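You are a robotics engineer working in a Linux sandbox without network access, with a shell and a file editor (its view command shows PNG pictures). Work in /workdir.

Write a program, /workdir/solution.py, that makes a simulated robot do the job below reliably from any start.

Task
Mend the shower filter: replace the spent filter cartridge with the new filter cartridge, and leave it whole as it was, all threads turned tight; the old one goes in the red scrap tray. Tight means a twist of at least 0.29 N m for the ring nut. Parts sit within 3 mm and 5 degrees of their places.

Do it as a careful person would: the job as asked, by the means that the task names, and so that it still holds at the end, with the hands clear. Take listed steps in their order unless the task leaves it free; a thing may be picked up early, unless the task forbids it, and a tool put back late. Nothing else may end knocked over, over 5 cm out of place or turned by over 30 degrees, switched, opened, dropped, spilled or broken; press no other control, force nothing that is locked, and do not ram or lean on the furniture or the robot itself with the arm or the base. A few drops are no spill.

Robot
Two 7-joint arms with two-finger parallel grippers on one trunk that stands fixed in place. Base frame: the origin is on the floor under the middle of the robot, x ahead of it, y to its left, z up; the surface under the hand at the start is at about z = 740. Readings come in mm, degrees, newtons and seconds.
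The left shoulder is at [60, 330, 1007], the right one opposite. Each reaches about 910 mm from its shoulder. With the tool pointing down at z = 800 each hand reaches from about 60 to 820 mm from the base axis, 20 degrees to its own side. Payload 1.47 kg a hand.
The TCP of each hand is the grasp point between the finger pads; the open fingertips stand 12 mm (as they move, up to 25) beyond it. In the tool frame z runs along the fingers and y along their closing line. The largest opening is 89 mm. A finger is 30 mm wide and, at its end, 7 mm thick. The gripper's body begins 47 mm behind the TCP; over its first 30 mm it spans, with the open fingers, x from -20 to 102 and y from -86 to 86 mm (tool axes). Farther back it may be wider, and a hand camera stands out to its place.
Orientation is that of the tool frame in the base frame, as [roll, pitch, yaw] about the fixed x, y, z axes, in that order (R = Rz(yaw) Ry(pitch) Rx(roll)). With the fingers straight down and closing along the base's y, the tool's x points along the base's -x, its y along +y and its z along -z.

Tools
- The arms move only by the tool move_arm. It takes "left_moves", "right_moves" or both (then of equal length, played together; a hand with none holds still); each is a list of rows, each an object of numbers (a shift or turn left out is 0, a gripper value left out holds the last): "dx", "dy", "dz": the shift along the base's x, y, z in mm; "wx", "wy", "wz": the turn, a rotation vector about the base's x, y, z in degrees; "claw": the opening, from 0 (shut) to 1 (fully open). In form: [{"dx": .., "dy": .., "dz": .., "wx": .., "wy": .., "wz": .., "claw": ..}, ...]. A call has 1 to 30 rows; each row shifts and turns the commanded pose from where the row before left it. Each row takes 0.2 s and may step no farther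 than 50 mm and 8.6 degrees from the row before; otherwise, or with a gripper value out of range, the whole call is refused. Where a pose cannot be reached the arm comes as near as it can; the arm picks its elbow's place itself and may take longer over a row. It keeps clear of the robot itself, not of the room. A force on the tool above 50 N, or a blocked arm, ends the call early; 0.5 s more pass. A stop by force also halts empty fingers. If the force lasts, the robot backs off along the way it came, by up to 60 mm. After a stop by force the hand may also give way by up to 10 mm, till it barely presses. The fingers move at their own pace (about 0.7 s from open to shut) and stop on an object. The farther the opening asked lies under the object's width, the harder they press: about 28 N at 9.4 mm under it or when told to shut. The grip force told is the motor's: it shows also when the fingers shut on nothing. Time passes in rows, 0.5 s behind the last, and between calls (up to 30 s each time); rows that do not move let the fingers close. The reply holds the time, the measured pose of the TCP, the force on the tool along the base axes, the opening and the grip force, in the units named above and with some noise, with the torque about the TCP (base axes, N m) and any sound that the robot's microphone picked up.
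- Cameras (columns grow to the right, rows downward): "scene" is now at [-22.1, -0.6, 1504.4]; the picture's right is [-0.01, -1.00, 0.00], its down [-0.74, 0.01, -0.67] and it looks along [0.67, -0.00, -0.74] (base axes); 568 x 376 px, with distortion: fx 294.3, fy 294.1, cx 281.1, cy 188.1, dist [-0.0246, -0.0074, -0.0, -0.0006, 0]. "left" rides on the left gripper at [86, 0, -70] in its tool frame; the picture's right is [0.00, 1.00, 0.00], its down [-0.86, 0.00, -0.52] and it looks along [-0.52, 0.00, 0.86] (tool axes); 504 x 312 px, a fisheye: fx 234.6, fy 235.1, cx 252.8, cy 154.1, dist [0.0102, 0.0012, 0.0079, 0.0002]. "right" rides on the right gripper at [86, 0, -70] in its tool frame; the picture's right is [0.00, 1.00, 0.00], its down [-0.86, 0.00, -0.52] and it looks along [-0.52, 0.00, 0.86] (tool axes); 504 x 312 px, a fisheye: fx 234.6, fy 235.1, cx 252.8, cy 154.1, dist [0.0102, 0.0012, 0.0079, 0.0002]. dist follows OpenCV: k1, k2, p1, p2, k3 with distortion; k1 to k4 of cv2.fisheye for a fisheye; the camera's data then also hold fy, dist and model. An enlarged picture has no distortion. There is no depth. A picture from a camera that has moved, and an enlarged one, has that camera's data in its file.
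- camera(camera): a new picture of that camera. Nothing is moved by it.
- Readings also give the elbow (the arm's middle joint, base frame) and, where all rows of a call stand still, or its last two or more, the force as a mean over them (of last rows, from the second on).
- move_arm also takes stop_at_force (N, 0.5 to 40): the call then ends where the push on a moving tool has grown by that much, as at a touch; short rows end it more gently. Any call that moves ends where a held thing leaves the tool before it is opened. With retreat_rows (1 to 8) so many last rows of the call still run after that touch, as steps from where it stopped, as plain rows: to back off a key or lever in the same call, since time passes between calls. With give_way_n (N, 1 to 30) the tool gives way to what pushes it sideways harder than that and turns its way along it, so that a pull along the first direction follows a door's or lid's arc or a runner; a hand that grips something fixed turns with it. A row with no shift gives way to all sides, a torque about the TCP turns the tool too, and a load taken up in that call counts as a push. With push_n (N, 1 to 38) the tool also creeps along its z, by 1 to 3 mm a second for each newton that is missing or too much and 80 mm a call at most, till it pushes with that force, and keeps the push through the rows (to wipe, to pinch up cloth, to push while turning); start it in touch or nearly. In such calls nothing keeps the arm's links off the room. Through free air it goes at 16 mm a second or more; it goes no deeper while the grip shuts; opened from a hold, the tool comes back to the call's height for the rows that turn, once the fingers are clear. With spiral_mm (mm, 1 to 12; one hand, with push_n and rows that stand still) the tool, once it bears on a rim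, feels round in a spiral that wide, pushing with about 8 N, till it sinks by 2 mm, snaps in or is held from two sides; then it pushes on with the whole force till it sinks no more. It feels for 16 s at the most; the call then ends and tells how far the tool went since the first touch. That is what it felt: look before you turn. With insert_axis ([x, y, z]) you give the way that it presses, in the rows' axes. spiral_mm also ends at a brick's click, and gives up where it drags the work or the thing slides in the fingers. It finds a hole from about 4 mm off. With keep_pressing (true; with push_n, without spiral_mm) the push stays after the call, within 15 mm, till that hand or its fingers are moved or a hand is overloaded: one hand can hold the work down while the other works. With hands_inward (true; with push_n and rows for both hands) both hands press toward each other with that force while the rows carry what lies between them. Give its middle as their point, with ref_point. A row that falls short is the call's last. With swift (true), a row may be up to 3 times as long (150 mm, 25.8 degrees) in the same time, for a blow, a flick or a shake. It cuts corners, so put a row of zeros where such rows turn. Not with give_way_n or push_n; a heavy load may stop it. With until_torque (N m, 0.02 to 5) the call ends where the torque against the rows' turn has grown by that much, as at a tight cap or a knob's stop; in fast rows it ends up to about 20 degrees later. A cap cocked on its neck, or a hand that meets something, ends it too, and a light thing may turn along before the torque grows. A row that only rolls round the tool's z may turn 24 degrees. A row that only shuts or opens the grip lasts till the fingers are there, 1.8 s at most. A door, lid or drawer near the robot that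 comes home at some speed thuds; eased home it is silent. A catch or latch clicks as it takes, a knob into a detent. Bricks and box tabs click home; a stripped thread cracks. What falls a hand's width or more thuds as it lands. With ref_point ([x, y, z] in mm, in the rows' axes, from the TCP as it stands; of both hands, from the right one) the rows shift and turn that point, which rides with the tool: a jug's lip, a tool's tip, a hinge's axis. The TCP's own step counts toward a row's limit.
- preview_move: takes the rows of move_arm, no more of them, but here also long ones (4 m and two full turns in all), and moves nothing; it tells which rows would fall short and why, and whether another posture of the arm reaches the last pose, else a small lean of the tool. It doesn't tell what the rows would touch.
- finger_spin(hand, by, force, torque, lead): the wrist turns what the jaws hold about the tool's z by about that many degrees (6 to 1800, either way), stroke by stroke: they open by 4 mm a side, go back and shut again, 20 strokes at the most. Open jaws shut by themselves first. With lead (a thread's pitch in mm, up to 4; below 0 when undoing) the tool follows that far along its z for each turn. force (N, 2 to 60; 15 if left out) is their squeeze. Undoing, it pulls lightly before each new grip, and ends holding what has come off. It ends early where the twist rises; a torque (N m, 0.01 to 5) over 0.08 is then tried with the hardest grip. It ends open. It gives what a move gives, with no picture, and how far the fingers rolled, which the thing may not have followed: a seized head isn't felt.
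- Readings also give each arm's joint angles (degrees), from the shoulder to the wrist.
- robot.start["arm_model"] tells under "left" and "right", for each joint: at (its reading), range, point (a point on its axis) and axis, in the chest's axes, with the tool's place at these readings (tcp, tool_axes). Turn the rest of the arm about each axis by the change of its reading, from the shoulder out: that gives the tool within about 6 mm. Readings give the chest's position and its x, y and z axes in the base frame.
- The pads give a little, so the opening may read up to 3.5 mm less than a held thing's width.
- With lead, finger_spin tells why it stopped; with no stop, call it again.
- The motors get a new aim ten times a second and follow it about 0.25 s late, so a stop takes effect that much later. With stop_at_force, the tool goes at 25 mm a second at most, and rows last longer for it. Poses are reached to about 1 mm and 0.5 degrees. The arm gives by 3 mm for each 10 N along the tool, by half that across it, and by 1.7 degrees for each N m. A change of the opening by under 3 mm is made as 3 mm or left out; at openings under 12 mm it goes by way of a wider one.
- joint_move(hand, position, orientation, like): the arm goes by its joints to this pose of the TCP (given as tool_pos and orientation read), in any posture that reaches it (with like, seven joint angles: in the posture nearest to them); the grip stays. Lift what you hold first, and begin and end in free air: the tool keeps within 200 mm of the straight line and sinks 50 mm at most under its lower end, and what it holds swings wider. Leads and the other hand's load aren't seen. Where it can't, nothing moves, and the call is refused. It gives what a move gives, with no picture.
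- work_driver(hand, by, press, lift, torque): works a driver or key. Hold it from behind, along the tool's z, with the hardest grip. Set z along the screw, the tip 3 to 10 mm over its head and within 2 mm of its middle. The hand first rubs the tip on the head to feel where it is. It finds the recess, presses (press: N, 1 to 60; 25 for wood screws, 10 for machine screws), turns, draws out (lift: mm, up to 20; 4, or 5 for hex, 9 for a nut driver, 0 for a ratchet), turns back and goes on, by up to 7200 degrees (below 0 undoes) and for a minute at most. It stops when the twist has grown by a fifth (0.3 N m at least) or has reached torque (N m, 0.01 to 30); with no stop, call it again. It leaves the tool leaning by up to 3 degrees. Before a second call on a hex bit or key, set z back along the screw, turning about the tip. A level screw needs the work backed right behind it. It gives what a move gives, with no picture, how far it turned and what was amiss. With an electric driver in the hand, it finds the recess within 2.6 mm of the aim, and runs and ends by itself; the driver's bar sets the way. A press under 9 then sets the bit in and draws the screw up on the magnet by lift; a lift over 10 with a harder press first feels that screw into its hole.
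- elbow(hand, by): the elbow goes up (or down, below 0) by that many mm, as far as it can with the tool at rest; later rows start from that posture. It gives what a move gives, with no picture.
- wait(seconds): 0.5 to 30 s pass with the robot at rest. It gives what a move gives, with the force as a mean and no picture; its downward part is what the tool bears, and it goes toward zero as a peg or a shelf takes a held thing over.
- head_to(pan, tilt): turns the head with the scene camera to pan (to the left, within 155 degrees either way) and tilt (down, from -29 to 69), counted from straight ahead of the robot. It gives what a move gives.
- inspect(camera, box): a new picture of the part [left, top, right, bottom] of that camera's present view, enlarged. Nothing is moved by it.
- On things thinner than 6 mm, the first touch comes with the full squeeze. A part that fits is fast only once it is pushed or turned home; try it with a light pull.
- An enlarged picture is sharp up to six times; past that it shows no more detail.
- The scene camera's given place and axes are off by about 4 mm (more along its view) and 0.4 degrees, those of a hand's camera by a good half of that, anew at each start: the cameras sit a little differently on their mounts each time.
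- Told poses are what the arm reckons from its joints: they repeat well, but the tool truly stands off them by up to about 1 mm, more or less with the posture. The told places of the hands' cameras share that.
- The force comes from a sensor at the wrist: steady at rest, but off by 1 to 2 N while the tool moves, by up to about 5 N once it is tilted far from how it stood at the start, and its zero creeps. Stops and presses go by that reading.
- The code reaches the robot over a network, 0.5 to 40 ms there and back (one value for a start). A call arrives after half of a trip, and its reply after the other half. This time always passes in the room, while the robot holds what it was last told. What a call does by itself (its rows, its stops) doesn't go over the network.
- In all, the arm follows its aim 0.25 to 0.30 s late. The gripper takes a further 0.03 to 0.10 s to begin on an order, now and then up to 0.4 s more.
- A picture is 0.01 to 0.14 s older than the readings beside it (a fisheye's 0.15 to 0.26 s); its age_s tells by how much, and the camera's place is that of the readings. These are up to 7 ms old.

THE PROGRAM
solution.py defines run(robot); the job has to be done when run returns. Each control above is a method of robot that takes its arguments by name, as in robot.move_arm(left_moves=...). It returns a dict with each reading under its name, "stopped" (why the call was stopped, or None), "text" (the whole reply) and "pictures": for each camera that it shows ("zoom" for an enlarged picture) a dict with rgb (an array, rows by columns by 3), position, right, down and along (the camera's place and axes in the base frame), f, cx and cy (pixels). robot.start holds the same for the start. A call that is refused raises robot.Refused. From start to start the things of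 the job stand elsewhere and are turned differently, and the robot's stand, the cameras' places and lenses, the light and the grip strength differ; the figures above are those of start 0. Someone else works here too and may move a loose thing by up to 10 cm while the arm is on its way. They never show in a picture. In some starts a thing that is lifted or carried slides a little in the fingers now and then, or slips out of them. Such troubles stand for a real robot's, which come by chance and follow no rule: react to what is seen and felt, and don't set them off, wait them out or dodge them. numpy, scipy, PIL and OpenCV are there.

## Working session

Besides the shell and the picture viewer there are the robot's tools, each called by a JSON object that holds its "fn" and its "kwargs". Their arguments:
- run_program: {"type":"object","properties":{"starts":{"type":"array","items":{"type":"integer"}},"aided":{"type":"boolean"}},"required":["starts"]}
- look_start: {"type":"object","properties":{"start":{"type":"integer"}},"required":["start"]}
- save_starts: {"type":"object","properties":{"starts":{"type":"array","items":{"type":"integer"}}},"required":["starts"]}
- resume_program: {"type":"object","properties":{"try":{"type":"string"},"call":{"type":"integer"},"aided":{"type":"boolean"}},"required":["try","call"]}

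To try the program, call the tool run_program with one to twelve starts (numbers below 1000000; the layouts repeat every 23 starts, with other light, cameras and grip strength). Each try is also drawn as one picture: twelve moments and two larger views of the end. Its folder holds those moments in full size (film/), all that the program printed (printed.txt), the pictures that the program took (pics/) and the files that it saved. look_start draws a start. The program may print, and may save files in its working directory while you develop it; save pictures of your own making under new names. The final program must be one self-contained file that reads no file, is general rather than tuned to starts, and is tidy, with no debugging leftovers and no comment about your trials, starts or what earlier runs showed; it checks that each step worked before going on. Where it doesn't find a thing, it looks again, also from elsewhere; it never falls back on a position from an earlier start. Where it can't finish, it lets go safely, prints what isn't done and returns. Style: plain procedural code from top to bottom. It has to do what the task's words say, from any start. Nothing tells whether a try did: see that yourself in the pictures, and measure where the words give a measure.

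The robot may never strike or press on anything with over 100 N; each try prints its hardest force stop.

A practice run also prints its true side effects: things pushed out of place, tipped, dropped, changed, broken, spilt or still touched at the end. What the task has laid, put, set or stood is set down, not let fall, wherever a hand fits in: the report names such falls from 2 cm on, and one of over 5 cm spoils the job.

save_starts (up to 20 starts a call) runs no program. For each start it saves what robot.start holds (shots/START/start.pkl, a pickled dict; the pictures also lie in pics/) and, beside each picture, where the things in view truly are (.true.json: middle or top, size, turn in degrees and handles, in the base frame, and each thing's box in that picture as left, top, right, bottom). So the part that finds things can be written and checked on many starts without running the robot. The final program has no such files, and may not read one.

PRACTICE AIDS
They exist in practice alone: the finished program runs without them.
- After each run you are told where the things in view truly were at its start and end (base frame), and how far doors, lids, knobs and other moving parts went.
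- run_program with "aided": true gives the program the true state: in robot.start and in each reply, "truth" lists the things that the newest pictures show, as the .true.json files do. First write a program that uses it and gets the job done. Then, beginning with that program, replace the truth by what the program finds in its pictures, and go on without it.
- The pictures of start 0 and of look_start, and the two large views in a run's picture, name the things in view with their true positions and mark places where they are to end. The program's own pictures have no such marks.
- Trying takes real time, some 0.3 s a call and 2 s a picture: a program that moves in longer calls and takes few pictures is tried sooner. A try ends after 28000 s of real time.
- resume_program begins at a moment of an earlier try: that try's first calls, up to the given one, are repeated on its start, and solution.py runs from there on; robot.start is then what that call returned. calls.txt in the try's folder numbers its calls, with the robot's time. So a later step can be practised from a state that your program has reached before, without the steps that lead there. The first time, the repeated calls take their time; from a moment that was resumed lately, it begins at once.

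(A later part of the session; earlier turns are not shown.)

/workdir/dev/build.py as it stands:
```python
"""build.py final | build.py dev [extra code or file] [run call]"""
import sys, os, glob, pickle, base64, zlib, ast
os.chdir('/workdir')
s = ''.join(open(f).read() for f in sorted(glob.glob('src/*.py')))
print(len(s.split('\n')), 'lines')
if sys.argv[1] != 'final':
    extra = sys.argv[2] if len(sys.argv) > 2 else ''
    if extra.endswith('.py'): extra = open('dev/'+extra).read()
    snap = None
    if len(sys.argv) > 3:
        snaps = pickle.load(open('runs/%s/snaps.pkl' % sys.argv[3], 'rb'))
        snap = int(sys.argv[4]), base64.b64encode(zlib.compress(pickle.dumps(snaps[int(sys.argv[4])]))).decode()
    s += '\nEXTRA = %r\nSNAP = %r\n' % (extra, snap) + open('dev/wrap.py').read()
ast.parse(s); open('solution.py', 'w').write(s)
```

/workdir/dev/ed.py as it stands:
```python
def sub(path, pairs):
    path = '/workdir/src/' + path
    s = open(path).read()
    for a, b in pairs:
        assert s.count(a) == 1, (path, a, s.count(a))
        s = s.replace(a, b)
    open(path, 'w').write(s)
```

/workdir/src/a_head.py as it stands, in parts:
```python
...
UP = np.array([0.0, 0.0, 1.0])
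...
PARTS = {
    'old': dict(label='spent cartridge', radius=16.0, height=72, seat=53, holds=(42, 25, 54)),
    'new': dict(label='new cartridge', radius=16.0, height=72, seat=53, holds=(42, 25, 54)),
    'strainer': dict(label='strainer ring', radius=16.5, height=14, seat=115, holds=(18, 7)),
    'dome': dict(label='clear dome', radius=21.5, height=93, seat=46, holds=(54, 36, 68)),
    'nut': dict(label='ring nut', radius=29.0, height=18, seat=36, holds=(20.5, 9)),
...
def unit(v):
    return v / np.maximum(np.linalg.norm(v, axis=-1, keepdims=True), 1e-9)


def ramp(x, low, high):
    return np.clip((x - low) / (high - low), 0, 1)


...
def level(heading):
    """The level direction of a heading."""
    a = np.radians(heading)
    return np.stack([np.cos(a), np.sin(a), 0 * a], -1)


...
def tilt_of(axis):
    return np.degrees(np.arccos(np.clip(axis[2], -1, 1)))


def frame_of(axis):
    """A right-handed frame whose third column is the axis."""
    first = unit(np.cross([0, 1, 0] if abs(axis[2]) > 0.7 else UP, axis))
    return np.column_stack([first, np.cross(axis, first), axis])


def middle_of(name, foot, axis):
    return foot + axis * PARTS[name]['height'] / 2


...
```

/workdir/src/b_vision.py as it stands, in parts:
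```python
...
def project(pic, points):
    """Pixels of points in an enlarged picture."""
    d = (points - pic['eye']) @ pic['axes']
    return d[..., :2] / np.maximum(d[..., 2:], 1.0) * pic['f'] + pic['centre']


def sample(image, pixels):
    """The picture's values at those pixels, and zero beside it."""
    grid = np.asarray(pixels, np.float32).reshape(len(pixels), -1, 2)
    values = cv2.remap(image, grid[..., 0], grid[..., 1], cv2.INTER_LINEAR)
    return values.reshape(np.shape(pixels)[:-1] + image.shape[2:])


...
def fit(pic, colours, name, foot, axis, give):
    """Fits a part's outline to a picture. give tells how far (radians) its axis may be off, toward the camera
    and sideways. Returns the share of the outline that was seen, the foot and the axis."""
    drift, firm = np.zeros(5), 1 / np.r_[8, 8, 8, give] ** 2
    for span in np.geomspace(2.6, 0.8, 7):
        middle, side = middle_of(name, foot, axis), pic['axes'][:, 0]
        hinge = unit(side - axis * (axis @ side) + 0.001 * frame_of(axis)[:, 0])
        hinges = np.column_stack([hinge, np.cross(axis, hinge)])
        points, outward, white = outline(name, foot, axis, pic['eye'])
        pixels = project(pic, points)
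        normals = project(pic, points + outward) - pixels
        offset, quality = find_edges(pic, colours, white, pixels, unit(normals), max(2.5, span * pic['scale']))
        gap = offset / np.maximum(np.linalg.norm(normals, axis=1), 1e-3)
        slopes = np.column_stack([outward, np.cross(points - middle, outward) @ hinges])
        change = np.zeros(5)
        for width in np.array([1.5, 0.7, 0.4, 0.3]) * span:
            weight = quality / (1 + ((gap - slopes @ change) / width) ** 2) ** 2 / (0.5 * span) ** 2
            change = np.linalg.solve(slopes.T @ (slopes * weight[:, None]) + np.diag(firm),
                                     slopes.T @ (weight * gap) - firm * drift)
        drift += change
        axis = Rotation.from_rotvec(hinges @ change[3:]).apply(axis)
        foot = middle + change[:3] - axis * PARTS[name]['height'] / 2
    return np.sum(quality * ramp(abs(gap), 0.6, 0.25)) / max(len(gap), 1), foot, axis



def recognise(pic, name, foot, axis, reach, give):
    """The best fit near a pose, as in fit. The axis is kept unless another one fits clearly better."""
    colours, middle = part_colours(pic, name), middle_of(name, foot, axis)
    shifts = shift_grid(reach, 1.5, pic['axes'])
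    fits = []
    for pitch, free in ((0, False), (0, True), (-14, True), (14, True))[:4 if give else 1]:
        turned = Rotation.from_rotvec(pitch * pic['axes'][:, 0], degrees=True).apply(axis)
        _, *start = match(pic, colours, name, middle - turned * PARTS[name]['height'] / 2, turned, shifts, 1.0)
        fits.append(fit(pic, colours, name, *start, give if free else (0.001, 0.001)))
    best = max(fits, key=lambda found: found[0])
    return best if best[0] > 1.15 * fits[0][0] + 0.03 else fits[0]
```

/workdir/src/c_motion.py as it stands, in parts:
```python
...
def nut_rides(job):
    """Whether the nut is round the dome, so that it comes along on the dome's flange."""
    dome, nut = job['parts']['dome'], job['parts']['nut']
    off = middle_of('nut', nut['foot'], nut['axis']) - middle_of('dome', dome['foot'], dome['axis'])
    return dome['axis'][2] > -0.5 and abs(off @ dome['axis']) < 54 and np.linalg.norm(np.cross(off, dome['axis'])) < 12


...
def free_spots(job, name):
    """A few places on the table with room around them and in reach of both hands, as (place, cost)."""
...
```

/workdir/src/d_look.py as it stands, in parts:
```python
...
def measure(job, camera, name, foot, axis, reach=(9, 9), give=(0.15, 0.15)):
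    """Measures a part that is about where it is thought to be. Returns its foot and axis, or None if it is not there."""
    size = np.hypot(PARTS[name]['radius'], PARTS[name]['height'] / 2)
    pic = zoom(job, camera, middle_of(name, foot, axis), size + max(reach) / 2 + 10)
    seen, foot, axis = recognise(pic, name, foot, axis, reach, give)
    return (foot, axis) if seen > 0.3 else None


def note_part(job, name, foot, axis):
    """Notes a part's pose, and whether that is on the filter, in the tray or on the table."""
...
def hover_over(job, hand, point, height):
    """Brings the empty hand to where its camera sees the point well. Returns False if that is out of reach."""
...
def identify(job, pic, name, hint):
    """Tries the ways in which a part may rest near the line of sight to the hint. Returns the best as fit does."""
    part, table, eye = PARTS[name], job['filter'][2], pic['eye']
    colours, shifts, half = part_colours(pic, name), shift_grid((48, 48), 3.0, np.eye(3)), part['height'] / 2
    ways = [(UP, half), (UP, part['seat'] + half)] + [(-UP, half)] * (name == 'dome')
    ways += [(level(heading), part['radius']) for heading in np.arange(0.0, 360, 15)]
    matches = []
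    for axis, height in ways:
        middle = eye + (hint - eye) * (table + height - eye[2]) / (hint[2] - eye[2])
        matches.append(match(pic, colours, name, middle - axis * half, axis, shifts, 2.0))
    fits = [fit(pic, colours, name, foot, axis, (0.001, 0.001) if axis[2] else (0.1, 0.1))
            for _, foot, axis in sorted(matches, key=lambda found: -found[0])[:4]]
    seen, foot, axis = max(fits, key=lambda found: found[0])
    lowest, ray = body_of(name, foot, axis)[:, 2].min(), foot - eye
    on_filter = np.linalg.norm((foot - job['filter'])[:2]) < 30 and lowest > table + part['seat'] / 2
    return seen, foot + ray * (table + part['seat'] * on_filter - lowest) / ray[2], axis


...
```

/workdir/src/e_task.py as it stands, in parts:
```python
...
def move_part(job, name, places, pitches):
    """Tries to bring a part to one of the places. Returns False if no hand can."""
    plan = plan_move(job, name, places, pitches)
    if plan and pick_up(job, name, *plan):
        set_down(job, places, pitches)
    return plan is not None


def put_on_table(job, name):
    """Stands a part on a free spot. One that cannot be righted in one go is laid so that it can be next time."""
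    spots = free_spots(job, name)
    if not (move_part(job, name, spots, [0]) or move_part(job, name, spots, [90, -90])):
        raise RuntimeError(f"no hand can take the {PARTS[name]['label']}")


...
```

```bash
cd /workdir/dev && cat > e7.py <<'E'
from ed import sub
sub('a_head.py', [("holds=(18, 7))", "holds=(20.5, 7))")])
sub('b_vision.py', [("""    return np.sum(quality * ramp(abs(gap), 0.6, 0.25)) / max(len(gap), 1), foot, axis


""", """    return np.sum(quality * ramp(abs(gap), 0.6, 0.25)) / max(len(gap), 1), foot, axis

"""),
("""    return best if best[0] > 1.15 * fits[0][0] + 0.03 else fits[0]
""", """    return best if best[0] > 1.15 * fits[0][0] + 0.03 else fits[0]


def ring_contrast(pic, foot, axis, circles, percent):
    \"\"\"How much the colours differ between two circles (radius, height) round the axis, as a percentile.\"\"\"
    points = np.array([foot + (r * level(np.arange(0, 360, 4)) + UP * z) @ frame_of(axis).T for r, z in circles])
    one, other = np.log(sample(pic['rgb'], project(pic, points)) + 4)
    return np.percentile(np.linalg.norm(one - other, axis=1), percent)


def right_way_round(pic, name, foot, axis):
    \"\"\"Turns the pose of a loose part end for end where the picture shows that it is so. The strainer has holes
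    in its top only, the nut is narrow at its underside, and the dome has a flange beyond one of its bands.\"\"\"
    facing, wrong = unit(pic['eye'] - foot) @ axis, False
    face = PARTS[name]['height'] * (facing > 0)
    other_foot = foot + axis * (103.3 if name == 'dome' else PARTS[name]['height'])
    if name == 'strainer' and abs(facing) > 0.15:
        wrong = (ring_contrast(pic, foot, axis, [(11.7, face), (14.8, face)], 85) > 0.58) != (facing > 0)
    elif name == 'nut' and abs(facing) > 0.25:
        wrong = (ring_contrast(pic, foot, axis, [(23.4, face), (27, face)], 50) > 0.55) == (facing > 0)
    elif name == 'dome' and abs(axis[2]) < 0.5:
        flange = [(23.3, 1.5), (27, -2.5)]
        wrong = ring_contrast(pic, other_foot, -axis, flange, 50) > 1.4 * ring_contrast(pic, foot, axis, flange, 50)
    return (other_foot, -axis) if wrong else (foot, axis)
""")])
sub('c_motion.py', [("    return dome['axis'][2] > -0.5 and abs(off @ dome['axis']) < 54 and", "    return abs(off @ dome['axis']) < 54 and")])
sub('d_look.py', [
("""    seen, foot, axis = recognise(pic, name, foot, axis, reach, give)
    return (foot, axis) if seen > 0.3 else None
""", """    seen, foot, axis = recognise(pic, name, foot, axis, reach, give)
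    if seen < 0.27:
        return None
    return right_way_round(pic, name, foot, axis) if job['parts'][name]['at'] == 'table' else (foot, axis)
"""),
("""    ways = [(UP, half), (UP, part['seat'] + half)] + [(-UP, half)] * (name == 'dome')
    ways += [(level(heading), part['radius']) for heading in np.arange(0.0, 360, 15)]
""", """    ways = [(UP, half), (UP, part['seat'] + half)]
    ways += [(level(heading), part['radius']) for heading in np.arange(0.0, 360, 15)]
"""),
("""    return seen, foot + ray * (table + part['seat'] * on_filter - lowest) / ray[2], axis
""", """    if not on_filter:
        foot, axis = right_way_round(pic, name, foot, axis)
    return seen, foot + ray * (table + part['seat'] * on_filter - lowest) / ray[2], axis
""")])
E
python3 e7.py && cat > x_stage.py <<'E'
_steps = []
def views(job, name):
    p = job['parts'][name]
    for hand, h in (('right', 150), ('left', 150)):
        if hover_over(job, hand, middle_of(name, p['foot'], p['axis']), h):
            measure(job, hand, name, p['foot'], p['axis'])
def flip(job, name):
    p = job['parts'][name]; p['foot'] = p['foot']+p['axis']*PARTS[name]['height']; p['axis'] = -p['axis']
_rwr, _ns = right_way_round, next_step
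def blind(job, name):
    global right_way_round
    right_way_round = lambda pic, name, foot, axis: (foot, axis)
    try:
        flip(job, name); put_on_table(job, name)
    finally:
        right_way_round = _rwr; job['parts'][name]['at'] = 'lost'; job['parts'][name]['foot'] = job['parts'][name]['foot']+[20, 0, 0]
def next_step(job):
    k = len(_steps); _steps.append(1)
    print('STEP', k, {n: (p['at'], round(tilt_of(p['axis']))) for n, p in job['parts'].items()})
    if k in (0, 1): blind(job, 'strainer')
    elif k in (2, 3): blind(job, 'nut')
    elif k == 4: print(move_part(job, 'dome', free_spots(job, 'dome'), [90, -90])); job['parts']['dome']['at'] = 'lost';  job['parts']['dome']['foot'] = job['parts']['dome']['foot']+[20, 0, 0]
    else: return _ns(job)
    return True
E
cd /workdir && python3 dev/build.py dev x_stage.py 024_start0 416
```

```text
1180 lines
```

{"fn": "resume_program", "kwargs": {"try": "024_start0", "call": 416, "aided": true}}

```text
start 0: the program ran to its end; ended at 1746 s after 662 calls; force stops 0; side effects: none; picture: runs/027_start0/film.png
truly, at the start (base frame, mm): new filter cartridge middle [541.0, -120.0, 776.0], turned -98.0 degrees; strainer ring middle [658.0, -100.0, 862.0], turned -90.0 degrees; clear filter dome middle [658.0, -100.0, 832.0], turned -90.0 degrees; ring nut middle [658.0, -100.0, 785.0], turned -90.0 degrees; spent filter cartridge middle [658.0, -100.0, 829.0], turned -90.0 degrees; scrap top [698.0, 160.0, 744.0], turned -90.0 degrees
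truly, at the end (base frame, mm): new filter cartridge middle [658.0, -100.0, 829.0], turned -131.0 degrees; strainer ring middle [659.0, -100.0, 862.0], turned -68.0 degrees; clear filter dome middle [658.0, -100.0, 832.0], turned -86.0 degrees; ring nut middle [658.0, -100.0, 785.0], turned -157.0 degrees; spent filter cartridge middle [703.0, 162.0, 780.0], turned 61.0 degrees; scrap top [698.0, 160.0, 744.0], turned -90.0 degrees
Setback: the ring nut is not where it was.
Setback: the ring nut is not where it was.
Done.
END t=1746 cpu=48 made slips=0
```

```bash
cd /workdir && grep -n "STEP\|pick_up\|Setback\|lower\|ident \(nut\|strainer\|dome\)\|[rl] \(nut\|strainer\|dome\) seen" runs/027_start0/log.txt | cut -c1-170 | awk 'NR<125'
```

```text
4:   #5 s ident strainer at [ 431. -221.  747.] seen 0.94 [ 427.7 -221.1  740.3] tilt 0 head 142 | true [431.0, -220.0, 747.0] tilt 0 err [-3.3 -1.1  0.3]
5:   #6 s ident dome at [530.  20. 787.] seen 0.77 [528.4  21.1 740.3] tilt 0 head 6 | true [530.0, 20.0, 786.0] tilt 0 err [-1.6  1.1  0.8]
6:   #7 s ident nut at [530.  20. 749.] seen 0.55 [528.4  21.2 740.3] tilt 0 head 143 | true [530.0, 20.0, 749.0] tilt 0 err [-1.6  1.2  0.3]
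8:STEP 0 {'new': ('table', 0), 'old': ('tray', 0), 'strainer': ('table', 0), 'dome': ('table', 0), 'nut': ('table', 0)}
9:pick_up t=656 strainer right [ 442.7 -226.7  771.2  -26.6  -45. ] twist 42 hold 20.5
10:   #8 r strainer seen 0.95 [ 431.8 -220.8  754.3] tilt 179.8 moved [ 0.9 -0.1 -0.2] | true [431.0, -220.0, 747.0] tilt 0 err [ 0.8 -0.9  0.3]
11:   #9 r strainer seen 0.94 [ 431.5 -220.5  754.2] tilt 179.8 moved [-0.3  0.3 -0.1] | true [431.0, -220.0, 747.0] tilt 0 err [ 0.5 -0.5  0.2]
12:   #10 r strainer seen 0.75 [ 431.  -221.   772.3] tilt 179.8 moved [-0.1 -0.1 -0.2] | true [431.0, -221.0, 765.0] tilt 0 err [0.1 0.  0.3]
13:   #11 r strainer seen 0.77 [ 427.5 -214.2  774.7] tilt 90.0 moved [-0.2 -0.1 -0.2] | true [430.0, -221.0, 774.0] tilt 90 err [-0.5  0.1  0.7]
14:lower t=680 [ 423.6 -197.2  770.4  -73.4   45. ] twist 94 now [ 424.  -197.2  788.   -73.6   45. ] held [-2.2 -0.3 21.4] False
16:   #12 r strainer seen 0.98 [ 427.2 -213.5  757.1] tilt 90.0 moved [-0.9 -0.3  0.6] | true [430.0, -220.0, 757.0] tilt 90 err [-0.8 -0.2  0.1]
20:   #17 s ident strainer at [ 449. -220.  762.] seen 0.96 [ 428.7 -227.8  756.9] tilt 90 head 106 | true [430.0, -220.0, 757.0] tilt 90 err [-3.3 -1.1 -0.1]
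21:   #18 s ident dome at [530.  20. 787.] seen 0.77 [528.4  21.1 740.3] tilt 0 head -8 | true [530.0, 20.0, 786.0] tilt 0 err [-1.6  1.1  0.8]
22:   #19 s ident nut at [530.  20. 749.] seen 0.52 [528.5  21.2 740.3] tilt 0 head -159 | true [530.0, 20.0, 749.0] tilt 0 err [-1.5  1.2  0.3]
24:STEP 1 {'new': ('table', 0), 'old': ('tray', 0), 'strainer': ('table', 90), 'dome': ('table', 0), 'nut': ('table', 0)}
25:pick_up t=690 strainer right [ 433.7 -244.7  770.4  -73.7  -50. ] twist 87 hold 20.5
26:   #20 r strainer seen 1.00 [ 427.9 -214.5  756.8] tilt 89.9 moved [ 3.1 -0.2 -0. ] | true [430.0, -220.0, 757.0] tilt 90 err [-0.1 -1.3 -0.2]
27:   #21 r strainer seen 0.82 [ 427.7 -214.2  756.6] tilt 89.9 moved [-0.2  0.3 -0.2] | true [430.0, -220.0, 757.0] tilt 90 err [-0.3 -0.9 -0.4]
28:   #22 r strainer seen 0.56 [ 427.5 -213.   769.6] tilt 90.3 moved [-0.6  1.5 -5.2] | true [430.0, -220.0, 774.0] tilt 90 err [-0.6  0.3 -4.5]
29:   #23 r strainer seen 0.55 [ 429.5 -218.9  759. ] tilt 0.3 moved [-0.5  0.5 -0. ] | true [429.0, -215.0, 767.0] tilt 180 err [ 0.5 -3.8 -1. ]
30:lower t=716 [ 426.2 -201.8  772.8  -76.4   39.9] twist 96 now [ 426.3 -201.9  791.4  -76.5   39.7] held [ 6.6 -0.6 36.8] False
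32:   #24 r strainer seen 0.95 [ 429.2 -215.6  740.7] tilt 0.3 moved [-1.2  3.8  1.7] 
36:   #29 s ident strainer at [ 449. -216.  762.] seen 0.96 [ 426.6 -215.9  754.3] tilt 180 head -46 
37:   #30 s ident dome at [530.  20. 787.] seen 0.77 [528.4  21.1 740.3] tilt 0 head -5 
38:   #31 s ident nut at [530.  20. 749.] seen 0.55 [528.4  21.2 740.3] tilt 0 head 168 
40:STEP 2 {'new': ('table', 0), 'old': ('tray', 0), 'strainer': ('table', 180), 'dome': ('table', 0), 'nut': ('table', 0)}
41:pick_up t=726 nut right [519.1  21.2 768.7  -6.3  45. ] twist 44 hold 20.5
42:   #32 r nut seen 0.47 [530.9  19.5 759.2] tilt 176.4 moved [ 0.9 -0.5  0.8] 
43:   #33 r nut seen 0.83 [530.3  19.7 759.1] tilt 177.8 moved [-0.6  0.2 -0.1] 
44:   #34 r nut seen 0.87 [531.9  20.4 868.9] tilt 177.9 moved [ 1.8  0.3 -0.3] 
45:   #35 r nut seen 0.77 [455.7 212.4 789.9] tilt 90.0 moved [-0.6 -0.8  2.1] 
46:lower t=757 [463.8 206.7 778.6 -45.3 -46.8] twist 98 now [464.1 206.3 799.1 -45.3 -46.8] held [ 0.1 -0.5 13.7] False
48:   #36 r nut seen 0.98 [451.7 211.3 769.7] tilt 90.0 moved [-4.  -2.8  0.7] 
52:   #41 s ident strainer at [ 427. -216.  747.] seen 0.95 [ 426.8 -215.9  754.3] tilt 180 head -35 
53:   #42 s ident dome at [530.  20. 787.] seen 0.80 [528.4  21.1 740.3] tilt 0 head -25 
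54:   #43 s ident nut at [465. 218. 762.] seen 0.87 [436.6 228.  769.3] tilt 90 head -46 
56:STEP 3 {'new': ('table', 0), 'old': ('tray', 0), 'strainer': ('table', 180), 'dome': ('table', 0), 'nut': ('table', 90)}
57:pick_up t=770 nut left [428.9 236.  776.6 133.6 -50. ] twist 148 hold 20.5
58:   #44 l nut seen 0.88 [450.3 212.7 771. ] tilt 90.3 moved [ 1.3 -2.3  1.6] 
59:   #45 l nut seen 0.92 [450.5 212.4 770.1] tilt 90.3 moved [ 0.2 -0.3 -1. ] 
60:   #46 l nut seen 0.85 [449.8 211.9 786.5] tilt 89.8 moved [-0.1 -0.4 -0.6] 
61:   #47 l nut seen 0.76 [451.7 222.2 757. ] tilt 0.2 moved [ 1.1  2.2 -1.2] 
62:lower t=796 [445.  211.  770.7  57.2  39.8] twist 74 now [445.3 211.4 787.2  57.   39.6] held [11.5  0.6 29.9] False
64:   #48 l nut seen 0.63 [449.5 218.4 740.7] tilt 0.2 moved [-0.7 -1.8  0.6] 
68:   #53 s ident strainer at [ 427. -216.  747.] seen 0.94 [ 426.8 -215.9  754.3] tilt 180 head -30 
69:   #54 s ident dome at [530.  20. 787.] seen 0.80 [528.4  21.1 740.3] tilt 0 head -16 
70:   #55 s ident nut at [469. 218. 762.] seen 0.52 [447.4 221.7 758.3] tilt 180 head 123 
72:STEP 4 {'new': ('table', 0), 'old': ('tray', 0), 'strainer': ('table', 180), 'dome': ('table', 0), 'nut': ('table', 180)}
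73:pick_up t=808 dome right [521.2  22.5 803.8 -16.4  45. ] twist 54 hold 54
74:   #56 r dome seen 0.96 [530.2  19.8 740.3] tilt 0.1 moved [-0.3 -0.   0.1] 
75:   #57 r dome seen 0.76 [529.7  20.1 740.3] tilt 0.1 moved [-0.6  0.3  0. ] 
76:   #58 r dome seen 0.80 [529.6  20.7 758. ] tilt 0.1 moved [ 0.3 -0.3 -0.1] 
77:   #59 r dome seen 0.95 [435.1  47.9 780. ] tilt 89.9 moved [ 0.1 -0.   0. ] 
78:lower t=833 [483.    9.4 772.1 -39.5 -45.4] twist 78 now [483.3   9.9 790.1 -39.7 -45.2] held [37.2 -0.1 52.3] False
80:   #60 r dome seen 0.92 [435.9  52.1 764.3] tilt 90.6 moved [1.7 1.7 0.1] 
85:   #65 s ident strainer at [ 427. -216.  747.] seen 0.94 [ 426.7 -215.9  754.3] tilt 180 head -29 
86:   #66 s ident dome at [492.  22. 762.] seen 0.93 [433.9  54.  764.4] tilt 91 head -40 
87:   #67 s ident nut at [447. 222. 749.] seen 0.54 [447.5 221.7 758.3] tilt 180 head 32 
89:STEP 5 {'new': ('table', 0), 'old': ('tray', 0), 'strainer': ('table', 180), 'dome': ('table', 91), 'nut': ('table', 180)}
90:pick_up t=844 new right [ 530.8 -119.3  794.3   -9.4   35. ] twist 34 hold 42
95:lower t=866 [651.2 -94.1 849.4 -42.   35. ] twist 64 now [651.3 -94.3 878.2 -42.2  34.9] held [24.9 -0.  51. ] False
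100:   #76 s ident strainer at [ 427. -216.  747.] seen 0.95 [ 426.8 -215.8  754.3] tilt 180 head -34 
101:   #77 s ident dome at [469.  24. 763.] seen 0.94 [434.   54.1 763.9] tilt 91 head -40 
102:   #78 s ident nut at [447. 222. 749.] seen 0.54 [447.5 221.8 758.3] tilt 180 head 37 
104:STEP 6 {'new': ('filter', 0), 'old': ('tray', 0), 'strainer': ('table', 180), 'dome': ('table', 91), 'nut': ('table', 180)}
105:pick_up t=878 strainer right [ 415.5 -210.6  771.5  -25.7   40. ] twist 44 hold 20.5
106:   #79 r strainer seen 0.97 [ 429.4 -215.7  754.5] tilt 180.0 moved [2.8 0.3 0.2] 
107:   #80 r strainer seen 0.90 [ 430.  -215.8  754.4] tilt 180.0 moved [ 0.6 -0.1 -0.1] 
108:   #81 r strainer seen 0.72 [ 429.4 -216.   772.4] tilt 179.8 moved [-0.8  0.2  0.3] | true [430.0, -216.0, 765.0] tilt 179 err [-0.6 -0.   0.4]
109:   #82 r strainer seen 0.53 [ 493.3 -163.7  769.3] tilt 90.3 moved [-1.   1.8 -5.4] | true [490.0, -159.0, 775.0] tilt 90 err [-0.3  1.3 -5.8]
110:lower t=902 [ 503.7 -182.3  774.1  -58.4  -49.9] twist 77 now [ 503.5 -182.5  786.2  -58.3  -50. ] held [-0.8 -0.  25.7] False
112:   #83 r strainer seen 0.99 [ 491.7 -171.8  755.8] tilt 90.3 moved [-2.3 -6.   2.5] | true [488.0, -165.0, 757.0] tilt 90 err [ 0.1 -0.8 -1.2]
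115:   #87 s ident strainer at [ 488. -166.  756.] seen 0.94 [ 488.9 -171.8  756.8] tilt 90 head 121 | true [488.0, -165.0, 757.0] tilt 90 err [-2.6 -0.8 -0.1]
116:   #88 s ident dome at [469.  24. 763.] seen 0.94 [433.9  54.  764.1] tilt 91 head -40 | true [471.0, 23.0, 763.0] tilt 92 err [-1.6  1.   0.1]
117:   #89 s ident nut at [447. 222. 749.] seen 0.54 [447.5 221.8 758.3] tilt 180 head 23 | true [450.0, 219.0, 749.0] tilt 180 err [-2.5  2.8  0.3]
119:STEP 7 {'new': ('filter', 0), 'old': ('tray', 0), 'strainer': ('table', 90), 'dome': ('table', 91), 'nut': ('table', 180)}
120:pick_up t=912 strainer right [ 476.5 -146.6  770.6  301.2   38. ] twist 83 hold 20.5
121:   #90 r strainer seen 0.95 [ 491.1 -172.1  757.1] tilt 90.3 moved [-0.6 -0.3  1.3] | true [488.0, -165.0, 757.0] tilt 90 err [-0.5 -1.1  0.1]
122:   #91 r strainer seen 0.85 [ 491.3 -171.5  757. ] tilt 90.3 moved [ 0.2  0.5 -0.1] | true [488.0, -165.0, 757.0] tilt 90 err [-0.3 -0.5 -0. ]
123:   #92 r strainer seen 0.71 [ 491.1 -171.4  775.6] tilt 90.3 moved [-0.1 -0.2  0.4] | true [488.0, -165.0, 775.0] tilt 90 err [-0.6 -0.4  0.6]
124:   #93 r strainer seen 0.73 [ 490.  -160.4  758.2] tilt 0.4 moved [-0.6  0.   0.1] | true [490.0, -160.0, 765.0] tilt 1 err [-0.  -0.4  0.2]
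125:lower t=936 [ 502.9 -167.3  769.9  -31.4  -52.3] twist 52 now [ 502.8 -167.   787.8  -31.7  -52.3] held [-14.4  -0.5  29.8] False
127:   #94 r strainer seen 0.82 [ 490.9 -159.9  740.2] tilt 0.5 moved [0.5 0.3 0.1] | true [490.0, -159.0, 747.0] tilt 0 err [ 0.9 -0.9  0.2]
130:   #98 s ident strainer at [ 491. -160.  747.] seen 0.94 [ 486.2 -159.5  755.8] tilt 70 head 163 | true [490.0, -159.0, 747.0] tilt 0 err [-10.1   1.5  11.2]
131:   #99 s ident dome at [469.  24. 763.] seen 0.94 [433.9  54.  764.1] tilt 91 head -40 | true [471.0, 23.0, 763.0] tilt 92 err [-1.6  1.   0.1]
132:   #100 s ident nut at [447. 222. 749.] seen 0.54 [447.5 221.7 758.3] tilt 180 head 33 | true [450.0, 219.0, 749.0] tilt 180 err [-2.5  2.7  0.3]
134:STEP 8 {'new': ('filter', 0), 'old': ('tray', 0), 'strainer': ('table', 70), 'dome': ('table', 91), 'nut': ('table', 180)}
135:pick_up t=946 strainer right [ 458.  -150.9  773.2  343.    45. ] twist 41 hold 20.5
136:   #101 r strainer seen 0.78 [ 498.6 -162.2  745.3] tilt 97.6 moved [ 12.3  -2.8 -10.5] | true [490.0, -159.0, 747.0] tilt 0 err [ 1.9 -1.3 -2.6]
139:   #105 s ident strainer at [ 492. -160.  744.] seen 0.93 [ 486.2 -159.4  755.8] tilt 70 head 163 | true [490.0, -159.0, 747.0] tilt 0 err [-10.1   1.5  11.2]
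140:   #106 s ident dome at [469.  24. 763.] seen 0.94 [434.1  54.1 763.7] tilt 91 head -40 | true [471.0, 23.0, 763.0] tilt 92 err [-1.4  1.  -0.2]
141:   #107 s ident nut at [447. 222. 749.] seen 0.54 [447.5 221.7 758.3] tilt 180 head 20 | true [450.0, 219.0, 749.0] tilt 180 err [-2.5  2.7  0.3]
143:STEP 9 {'new': ('filter', 0), 'old': ('tray', 0), 'strainer': ('table', 70), 'dome': ('table', 91), 'nut': ('table', 180)}
144:pick_up t=958 strainer right [ 461.9 -152.2  776.1  343.3   25. ] twist 41 hold 20.5
145:   #108 r strainer seen 0.73 [ 496.3 -161.6  746.2] tilt 82.9 moved [10.1 -2.2 -9.7] | true [490.0, -159.0, 747.0] tilt 0 err [-0.4 -0.6  0. ]
148:   #112 s ident strainer at [ 490. -160.  747.] seen 0.93 [ 487.4 -159.9  740.3] tilt 0 head 140 | true [490.0, -159.0, 747.0] tilt 0 err [-2.6 -0.9  0.3]
149:   #113 s ident dome at [469.  24. 763.] seen 0.94 [434.2  54.1 763.6] tilt 91 head -40 | true [471.0, 23.0, 763.0] tilt 92 err [-1.4  1.  -0.2]
150:   #114 s ident nut at [447. 222. 749.] seen 0.54 [447.5 221.7 758.3] tilt 180 head 24 | true [450.0, 219.0, 749.0] tilt 180 err [-2.5  2.7  0.3]
152:STEP 10 {'new': ('filter', 0), 'old': ('tray', 0), 'strainer': ('table', 0), 'dome': ('table', 91), 'nut': ('table', 180)}
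153:pick_up t=969 strainer right [ 481.  -151.9  771.1  -51.3   45. ] twist 74 hold 20.5
154:   #115 r strainer seen 0.97 [ 489.4 -159.9  740.5] tilt 0.0 moved [ 2.  -0.1  0.2] | true [490.0, -159.0, 747.0] tilt 0 err [-0.6 -0.9  0.5]
155:   #116 r strainer seen 0.83 [ 491.  -160.8  740.3] tilt 0.0 moved [ 1.6 -0.9 -0.2] | true [490.0, -159.0, 747.0] tilt 0 err [ 1.  -1.8  0.3]
156:   #117 r strainer seen 0.82 [ 490.1 -160.4  758.4] tilt 0.1 moved [-0.7  0.5  0.2] | true [490.0, -160.0, 765.0] tilt 0 err [ 0.1 -0.4  0.4]
157:   #118 r strainer seen 0.84 [657.4 -99.1 882.9] tilt 0.1 moved [-0.6  1.  -0.2] | true [658.0, -99.0, 890.0] tilt 0 err [-0.6 -0.1 -0.1]
158:lower t=992 [652.5 -93.3 885.9 -52.   45.4] twist 74 now [653.1 -93.4 914.  -52.1  45.5] held [15.7 -0.1 27.6] False
160:   #119 r strainer seen 1.00 [ 658.1 -100.1  855.2] tilt 0.1 moved [-0.5  0.1  0. ] | true [659.0, -100.0, 862.0] tilt 0 err [-1.  -0.1  0.2]
163:   #123 s ident dome at [469.  24. 763.] seen 0.94 [433.9  54.1 764.1] tilt 91 head -40 | true [471.0, 23.0, 763.0] tilt 92 err [-1.6  1.1  0.1]
164:   #124 s ident nut at [447. 222. 749.] seen 0.54 [447.5 221.8 758.3] tilt 180 head 31 | true [450.0, 219.0, 749.0] tilt 180 err [-2.5  2.8  0.3]
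166:STEP 11 {'new': ('filter', 0), 'old': ('tray', 0), 'strainer': ('filter', 0), 'dome': ('table', 91), 'nut': ('table', 180)}
167:pick_up t=1004 dome right [481.5  13.7 773.7 -40.3 -38. ] twist 79 hold 54
168:   #125 r dome seen 0.95 [436.2  52.6 764.2] tilt 91.4 moved [ 2.3 -1.4 -0.2] | true [471.0, 23.0, 763.0] tilt 92 err [ 0.7 -0.5  0. ]
169:   #126 r dome seen 0.94 [435.5  52.5 764.1] tilt 91.4 moved [-0.7 -0.1 -0. ] | true [471.0, 23.0, 763.0] tilt 92 err [ 0.  -0.5 -0. ]
170:   #127 r dome seen 0.94 [435.9  52.2 782.4] tilt 91.4 moved [ 0.7 -1.   0.3] | true [471.0, 23.0, 781.0] tilt 92 err [ 0.3 -1.   0.3]
171:   #128 r dome seen 0.50 [488.  -39.  758.4] tilt 0.2 moved [-2.5  1.4  0.2] | true [491.0, -40.0, 804.0] tilt 1 err [-2.9  0.9  0.9]
172:lower t=1028 [483.1 -35.8 801.4 -29.   53.5] twist 64 now [483.1 -35.4 819.5 -28.9  53.5] held [44.3 -0.3 42.8] False
174:   #129 r dome seen 0.73 [492.8 -40.5 739.7] tilt 0.1 moved [ 2.6 -1.6 -1.5] | true [493.0, -40.0, 786.0] tilt 0 err [-0.1 -0.6  0.2]
177:   #133 s ident strainer at [ 658. -100.  762.] seen 0.22 [ 684.6 -104.9  759.5] tilt 102 head 177 | true [659.0, -100.0, 862.0] tilt 0 err [  18.8   -4.5 -104. ]
178:   #134 s ident strainer at [ 658. -100.  862.] seen 0.86 [ 658.5 -100.7  855.3] tilt 0 head 144 | true [659.0, -100.0, 862.0] tilt 0 err [-0.5 -0.7  0.3]
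179:   #135 r strainer seen 0.94 [ 658.5 -100.6  856.2] tilt 0.1 moved [ 0.5 -0.4  1. ] | true [659.0, -100.0, 862.0] tilt 0 err [-0.5 -0.6  1.2]
180:   #136 s ident dome at [493. -41. 786.] seen 0.80 [490.4 -39.5 740.3] tilt 0 head -15 | true [493.0, -40.0, 786.0] tilt 0 err [-2.5  0.5  0.8]
181:   #137 s ident nut at [447. 222. 749.] seen 0.54 [447.5 221.8 758.3] tilt 180 head 39 | true [450.0, 219.0, 749.0] tilt 180 err [-2.5  2.8  0.3]
183:STEP 12 {'new': ('filter', 0), 'old': ('tray', 0), 'strainer': ('filter', 0), 'dome': ('table', 0), 'nut': ('table', 180)}
184:pick_up t=1054 dome right [487.8 -34.7 804.8 -49.2  35. ] twist 84 hold 54
185:   #138 r dome seen 0.96 [492.7 -41.  740. ] tilt 0.1 moved [-0.1 -0.4  0.3] | true [493.0, -40.0, 786.0] tilt 0 err [-0.2 -1.   0.5]
```

View /workdir/runs/027_start0/film.png

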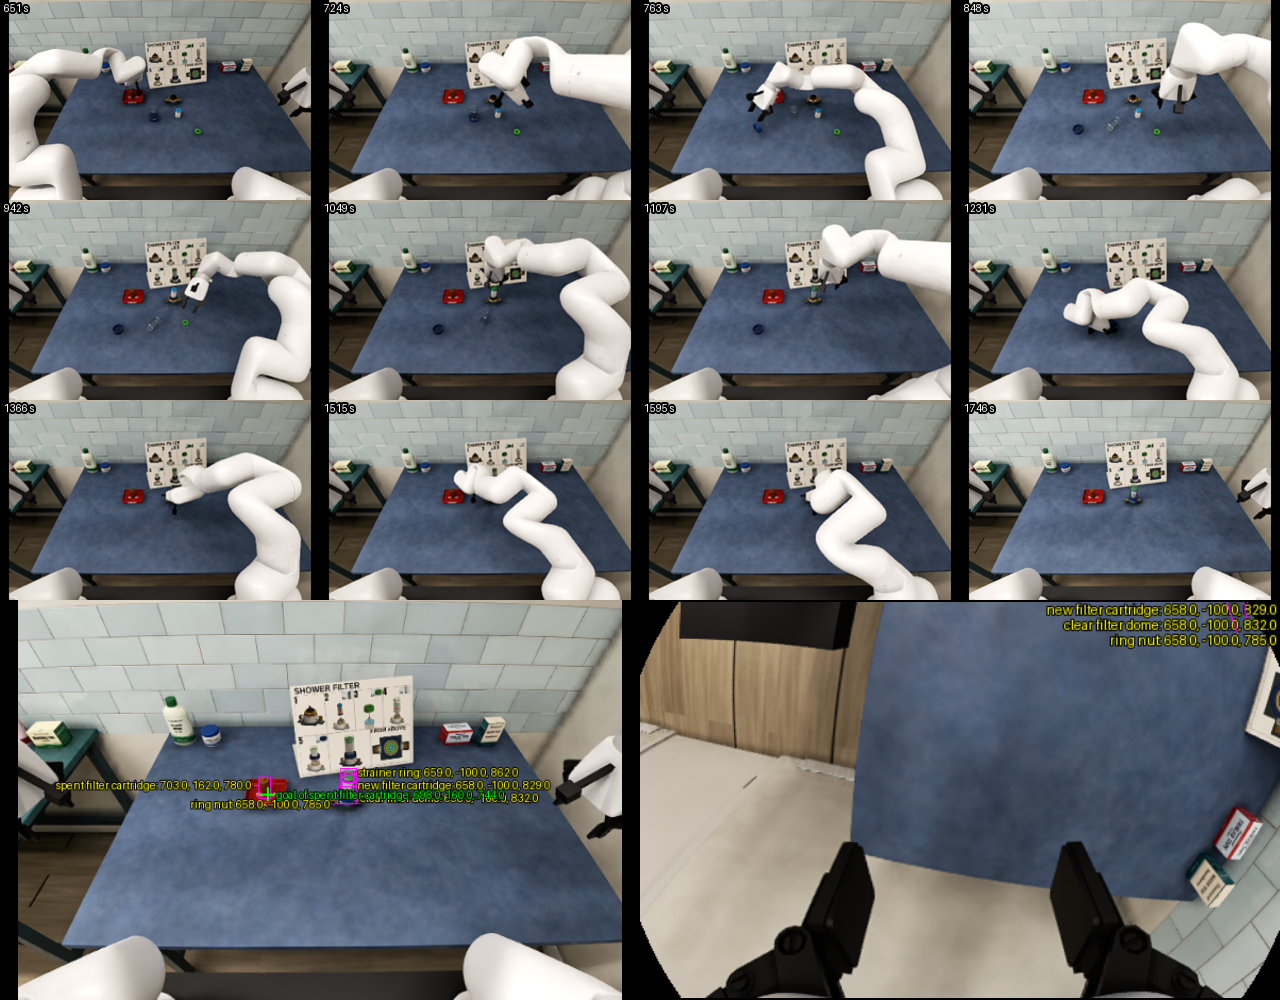

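```bash
cd /workdir && awk 'NR>185' runs/027_start0/log.txt | grep -v "ident \(old\|new\|dome\|strainer\)\|twist [-0-9.]* at\|tray" | cut -c1-170 | head -90
```

```text
   #139 r dome seen 0.80 [492.5 -40.6 740.5] tilt 0.1 moved [-0.2  0.3  0.5] | true [493.0, -40.0, 786.0] tilt 0 err [-0.4 -0.7  1. ]
   #140 r dome seen 0.88 [491.4 -41.4 758.2] tilt 0.2 moved [-0.4 -0.5 -0.1] | true [492.0, -41.0, 804.0] tilt 0 err [-0.5 -0.6  0.7]
   #141 r dome seen 0.73 [658.  -99.3 888.7] tilt 0.3 moved [-0.1  0.2 -0.1] | true [659.0, -99.0, 935.0] tilt 0 err [-0.7 -0.1  0.2]
lower t=1076 [652.3 -94.4 851.6 -42.   35.4] twist 64 now [652.1 -94.2 953.9 -42.2  35.7] held [31.4 -0.6 57.7] False
let_go t=1087 [652.2 -94.2 851.6 -42.2  35.7]
   #142 r dome seen 0.90 [657.8 -99.9 785.9] tilt 0.3 moved [-0.1  0.3 -0.5] | true [658.0, -100.0, 832.0] tilt 0 err [-0.4  0.3  0.4]
== stock call 741 t=1090 free
   #148 r strainer seen 0.91 [ 658.4 -100.7  855.9] tilt 0.1 moved [-0.1 -0.1 -0.3] | true [659.0, -100.0, 862.0] tilt 0 err [-0.6 -0.7  0.9]
   #149 s ident nut at [447. 222. 749.] seen 0.54 [447.5 221.9 758.3] tilt 180 head 37 | true [450.0, 219.0, 749.0] tilt 180 err [-2.5  2.9  0.3]
pick_up t=1108 nut right [437.4 219.5 769.1  11.9  40. ] twist 44 hold 20.5
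   #150 r nut seen 0.90 [448.3 218.3 759.6] tilt 180.0 moved [ 0.9 -3.3  1.3] | true [450.0, 219.0, 749.0] tilt 180 err [-1.7 -0.7  1.6]
   #151 r nut seen 0.16 None 
Setback: the ring nut is not where it was.
== stock call 760 t=1124 free
   #155 s ident nut at [448. 218. 762.] seen 0.17 [450.2 277.4 768.3] tilt 75 head -90 
   #156 s ident nut at [ 658. -100.  785.] seen 0.00 [ 643.7 -153.   740.3] tilt 0 head 0 
   #157 s ident nut at [1047.  423.  762.] seen 0.23 [1053.7  425.3  740.3] tilt 0 head 175 
   #158 s ident nut at [1002.  420.  762.] seen 0.23 [1035.5  429.7  770.2] tilt 93 head -160 
   #159 s ident nut at [477. 294. 762.] seen 0.86 [446.6 272.8 773.4] tilt 107 head 31 
pick_up t=1133 nut left [470.8 287.2 774.5 210.8  50. ] twist 217 hold 20.5
   #160 l nut seen 0.09 None 
Setback: the ring nut is not where it was.
== stock call 775 t=1144 free
   #164 s ident nut at [454. 277. 762.] seen 0.55 [468.4 285.7 758.3] tilt 180 head 46 
pick_up t=1150 nut left [459.3 281.  769.1  26.8  40. ] twist 34 hold 20.5
   #165 l nut seen 0.92 [468.9 281.5 759.7] tilt 180.0 moved [ 0.4 -4.1  1.4] 
   #166 l nut seen 0.62 [470.  281.9 758.5] tilt 180.0 moved [ 1.1  0.4 -1.2] 
   #167 l nut seen 0.67 [470.  282.1 775.6] tilt 179.8 moved [ 0.4  0.5 -0.3] | true [470.0, 283.0, 766.0] tilt 180 err [ 0.  -0.8  0.6]
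   #168 l nut seen 0.96 [477.9  26.6 787.5] tilt 89.8 moved [-0.   0.  -0.3] | true [471.0, 20.0, 787.0] tilt 90 err [0.3 0.5 0.6]
lower t=1173 [484.8  33.4 780.3  42.9 -49.7] twist 78 now [484.6  33.2 798.2  43.1 -49.9] held [-1.3  0.3 15.5] False
let_go t=1176 [485.1  33.4 779.8  43.  -49.7]
   #169 l nut seen 0.92 [466.3  38.4 770. ] tilt 90.0 moved [-10.6  12.3   1.3] | true [459.0, 32.0, 769.0] tilt 90 err [0.7 0.3 1. ]
== stock call 800 t=1180 free
   #173 s ident nut at [460.  32. 770.] seen 0.84 [463.3  39.7 769.3] tilt 89 head -138 | true [459.0, 32.0, 769.0] tilt 90 err [-2.3  1.6  0.5]
pick_up t=1185 nut left [445.4  19.  778.   43.   45. ] twist 82 hold 20.5
   #174 l nut seen 0.86 [464.4  37.1 769.8] tilt 90.0 moved [-1.8 -1.3 -0.2] | true [459.0, 32.0, 769.0] tilt 90 err [-1.1 -1.   0.8]
   #175 l nut seen 0.61 [465.   37.6 769.3] tilt 90.0 moved [ 0.5  0.4 -0.5] | true [459.0, 32.0, 769.0] tilt 90 err [-0.6 -0.6  0.3]
   #176 l nut seen 0.58 [464.4  38.2 786.9] tilt 90.0 moved [ 0.1  0.3 -0.1] | true [458.0, 33.0, 787.0] tilt 90 err [-0.2 -0.9 -0.1]
   #177 l nut seen 0.89 [470.9  20.2 759. ] tilt 0.3 moved [-0.2 -0.1  0.2] | true [471.0, 20.0, 767.0] tilt 0 err [-0.   0.2  1. ]
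lower t=1208 [473.8  27.6 769.   65.9 -44.9] twist 102 now [473.6  27.8 787.4  65.7 -45. ] held [-14.2   0.3  26.3] False
let_go t=1211 [473.5  27.7 769.3  65.7 -45.1]
   #178 l nut seen 0.90 [469.7  20.4 740.3] tilt 0.3 moved [ 0.1  0.4 -0.4] | true [470.0, 20.0, 749.0] tilt 0 err [-0.3  0.4  0.3]
== stock call 824 t=1214 free
   #182 s ident nut at [470.  20. 749.] seen 0.86 [467.   21.1 740.4] tilt 0 head -171 | true [470.0, 20.0, 749.0] tilt 0 err [-3.   1.1  0.4]
pick_up t=1218 nut right [467.4  28.  768.8 -72.5  45. ] twist 114 hold 20.5
   #183 r nut seen 0.63 [468.7  20.3 740.8] tilt 0.3 moved [-0.9 -0.1  0.5] | true [470.0, 20.0, 749.0] tilt 0 err [-1.2  0.3  0.8]
   #184 r nut seen 0.87 [469.4  20.6 740.3] tilt 0.3 moved [ 0.6  0.3 -0.5] | true [470.0, 20.0, 749.0] tilt 0 err [-0.6  0.6  0.3]
   #185 r nut seen 0.91 [468.9  20.1 758.4] tilt 0.1 moved [-0.6 -0.   0.6] | true [470.0, 19.0, 767.0] tilt 0 err [-1.1  1.1  0.4]
   #186 r nut seen 0.85 [657.9 -99.8 897. ] tilt 0.2 moved [ 0.5 -0.2 -0.1] | true [658.0, -100.0, 905.0] tilt 0 err [-0.1  0.3  1. ]
lower t=1241 [654.  -92.5 813.4 -62.   44.6] twist 84 now [654.2 -93.2 925.6 -62.3  44.7] held [14.  -0.3 26.3] False
let_go t=1254 [654.  -92.5 813.5 -61.7  44.3]
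   #187 r nut seen 0.56 [657.6 -99.5 784.5] tilt 0.3 moved [-0.2  0.5 -0.4] | true [658.0, -100.0, 793.0] tilt 0 err [-0.4  0.5  0.5]
== stock call 849 t=1257 free
screw_on t=1263 right -72 -2
      t=1672 right [655.1, -91.5, 803.5] F [1.1, 2.8, -0.4] ['stopped in row 27 (right hand): the torque grew by the amount asked; the commanded pose is now the measured 
nip_up t=1675 [657.6 -99.5 776.3]
   #191 r nut seen 0.48 [ 657.8 -100.2  777.1] tilt 0.3 moved [ 0.3 -0.7  0.7] | true [658.0, -100.0, 785.0] tilt 0 err [-0.2 -0.2  1.1]
== stock call 1073 t=1741 tight
Done.
```

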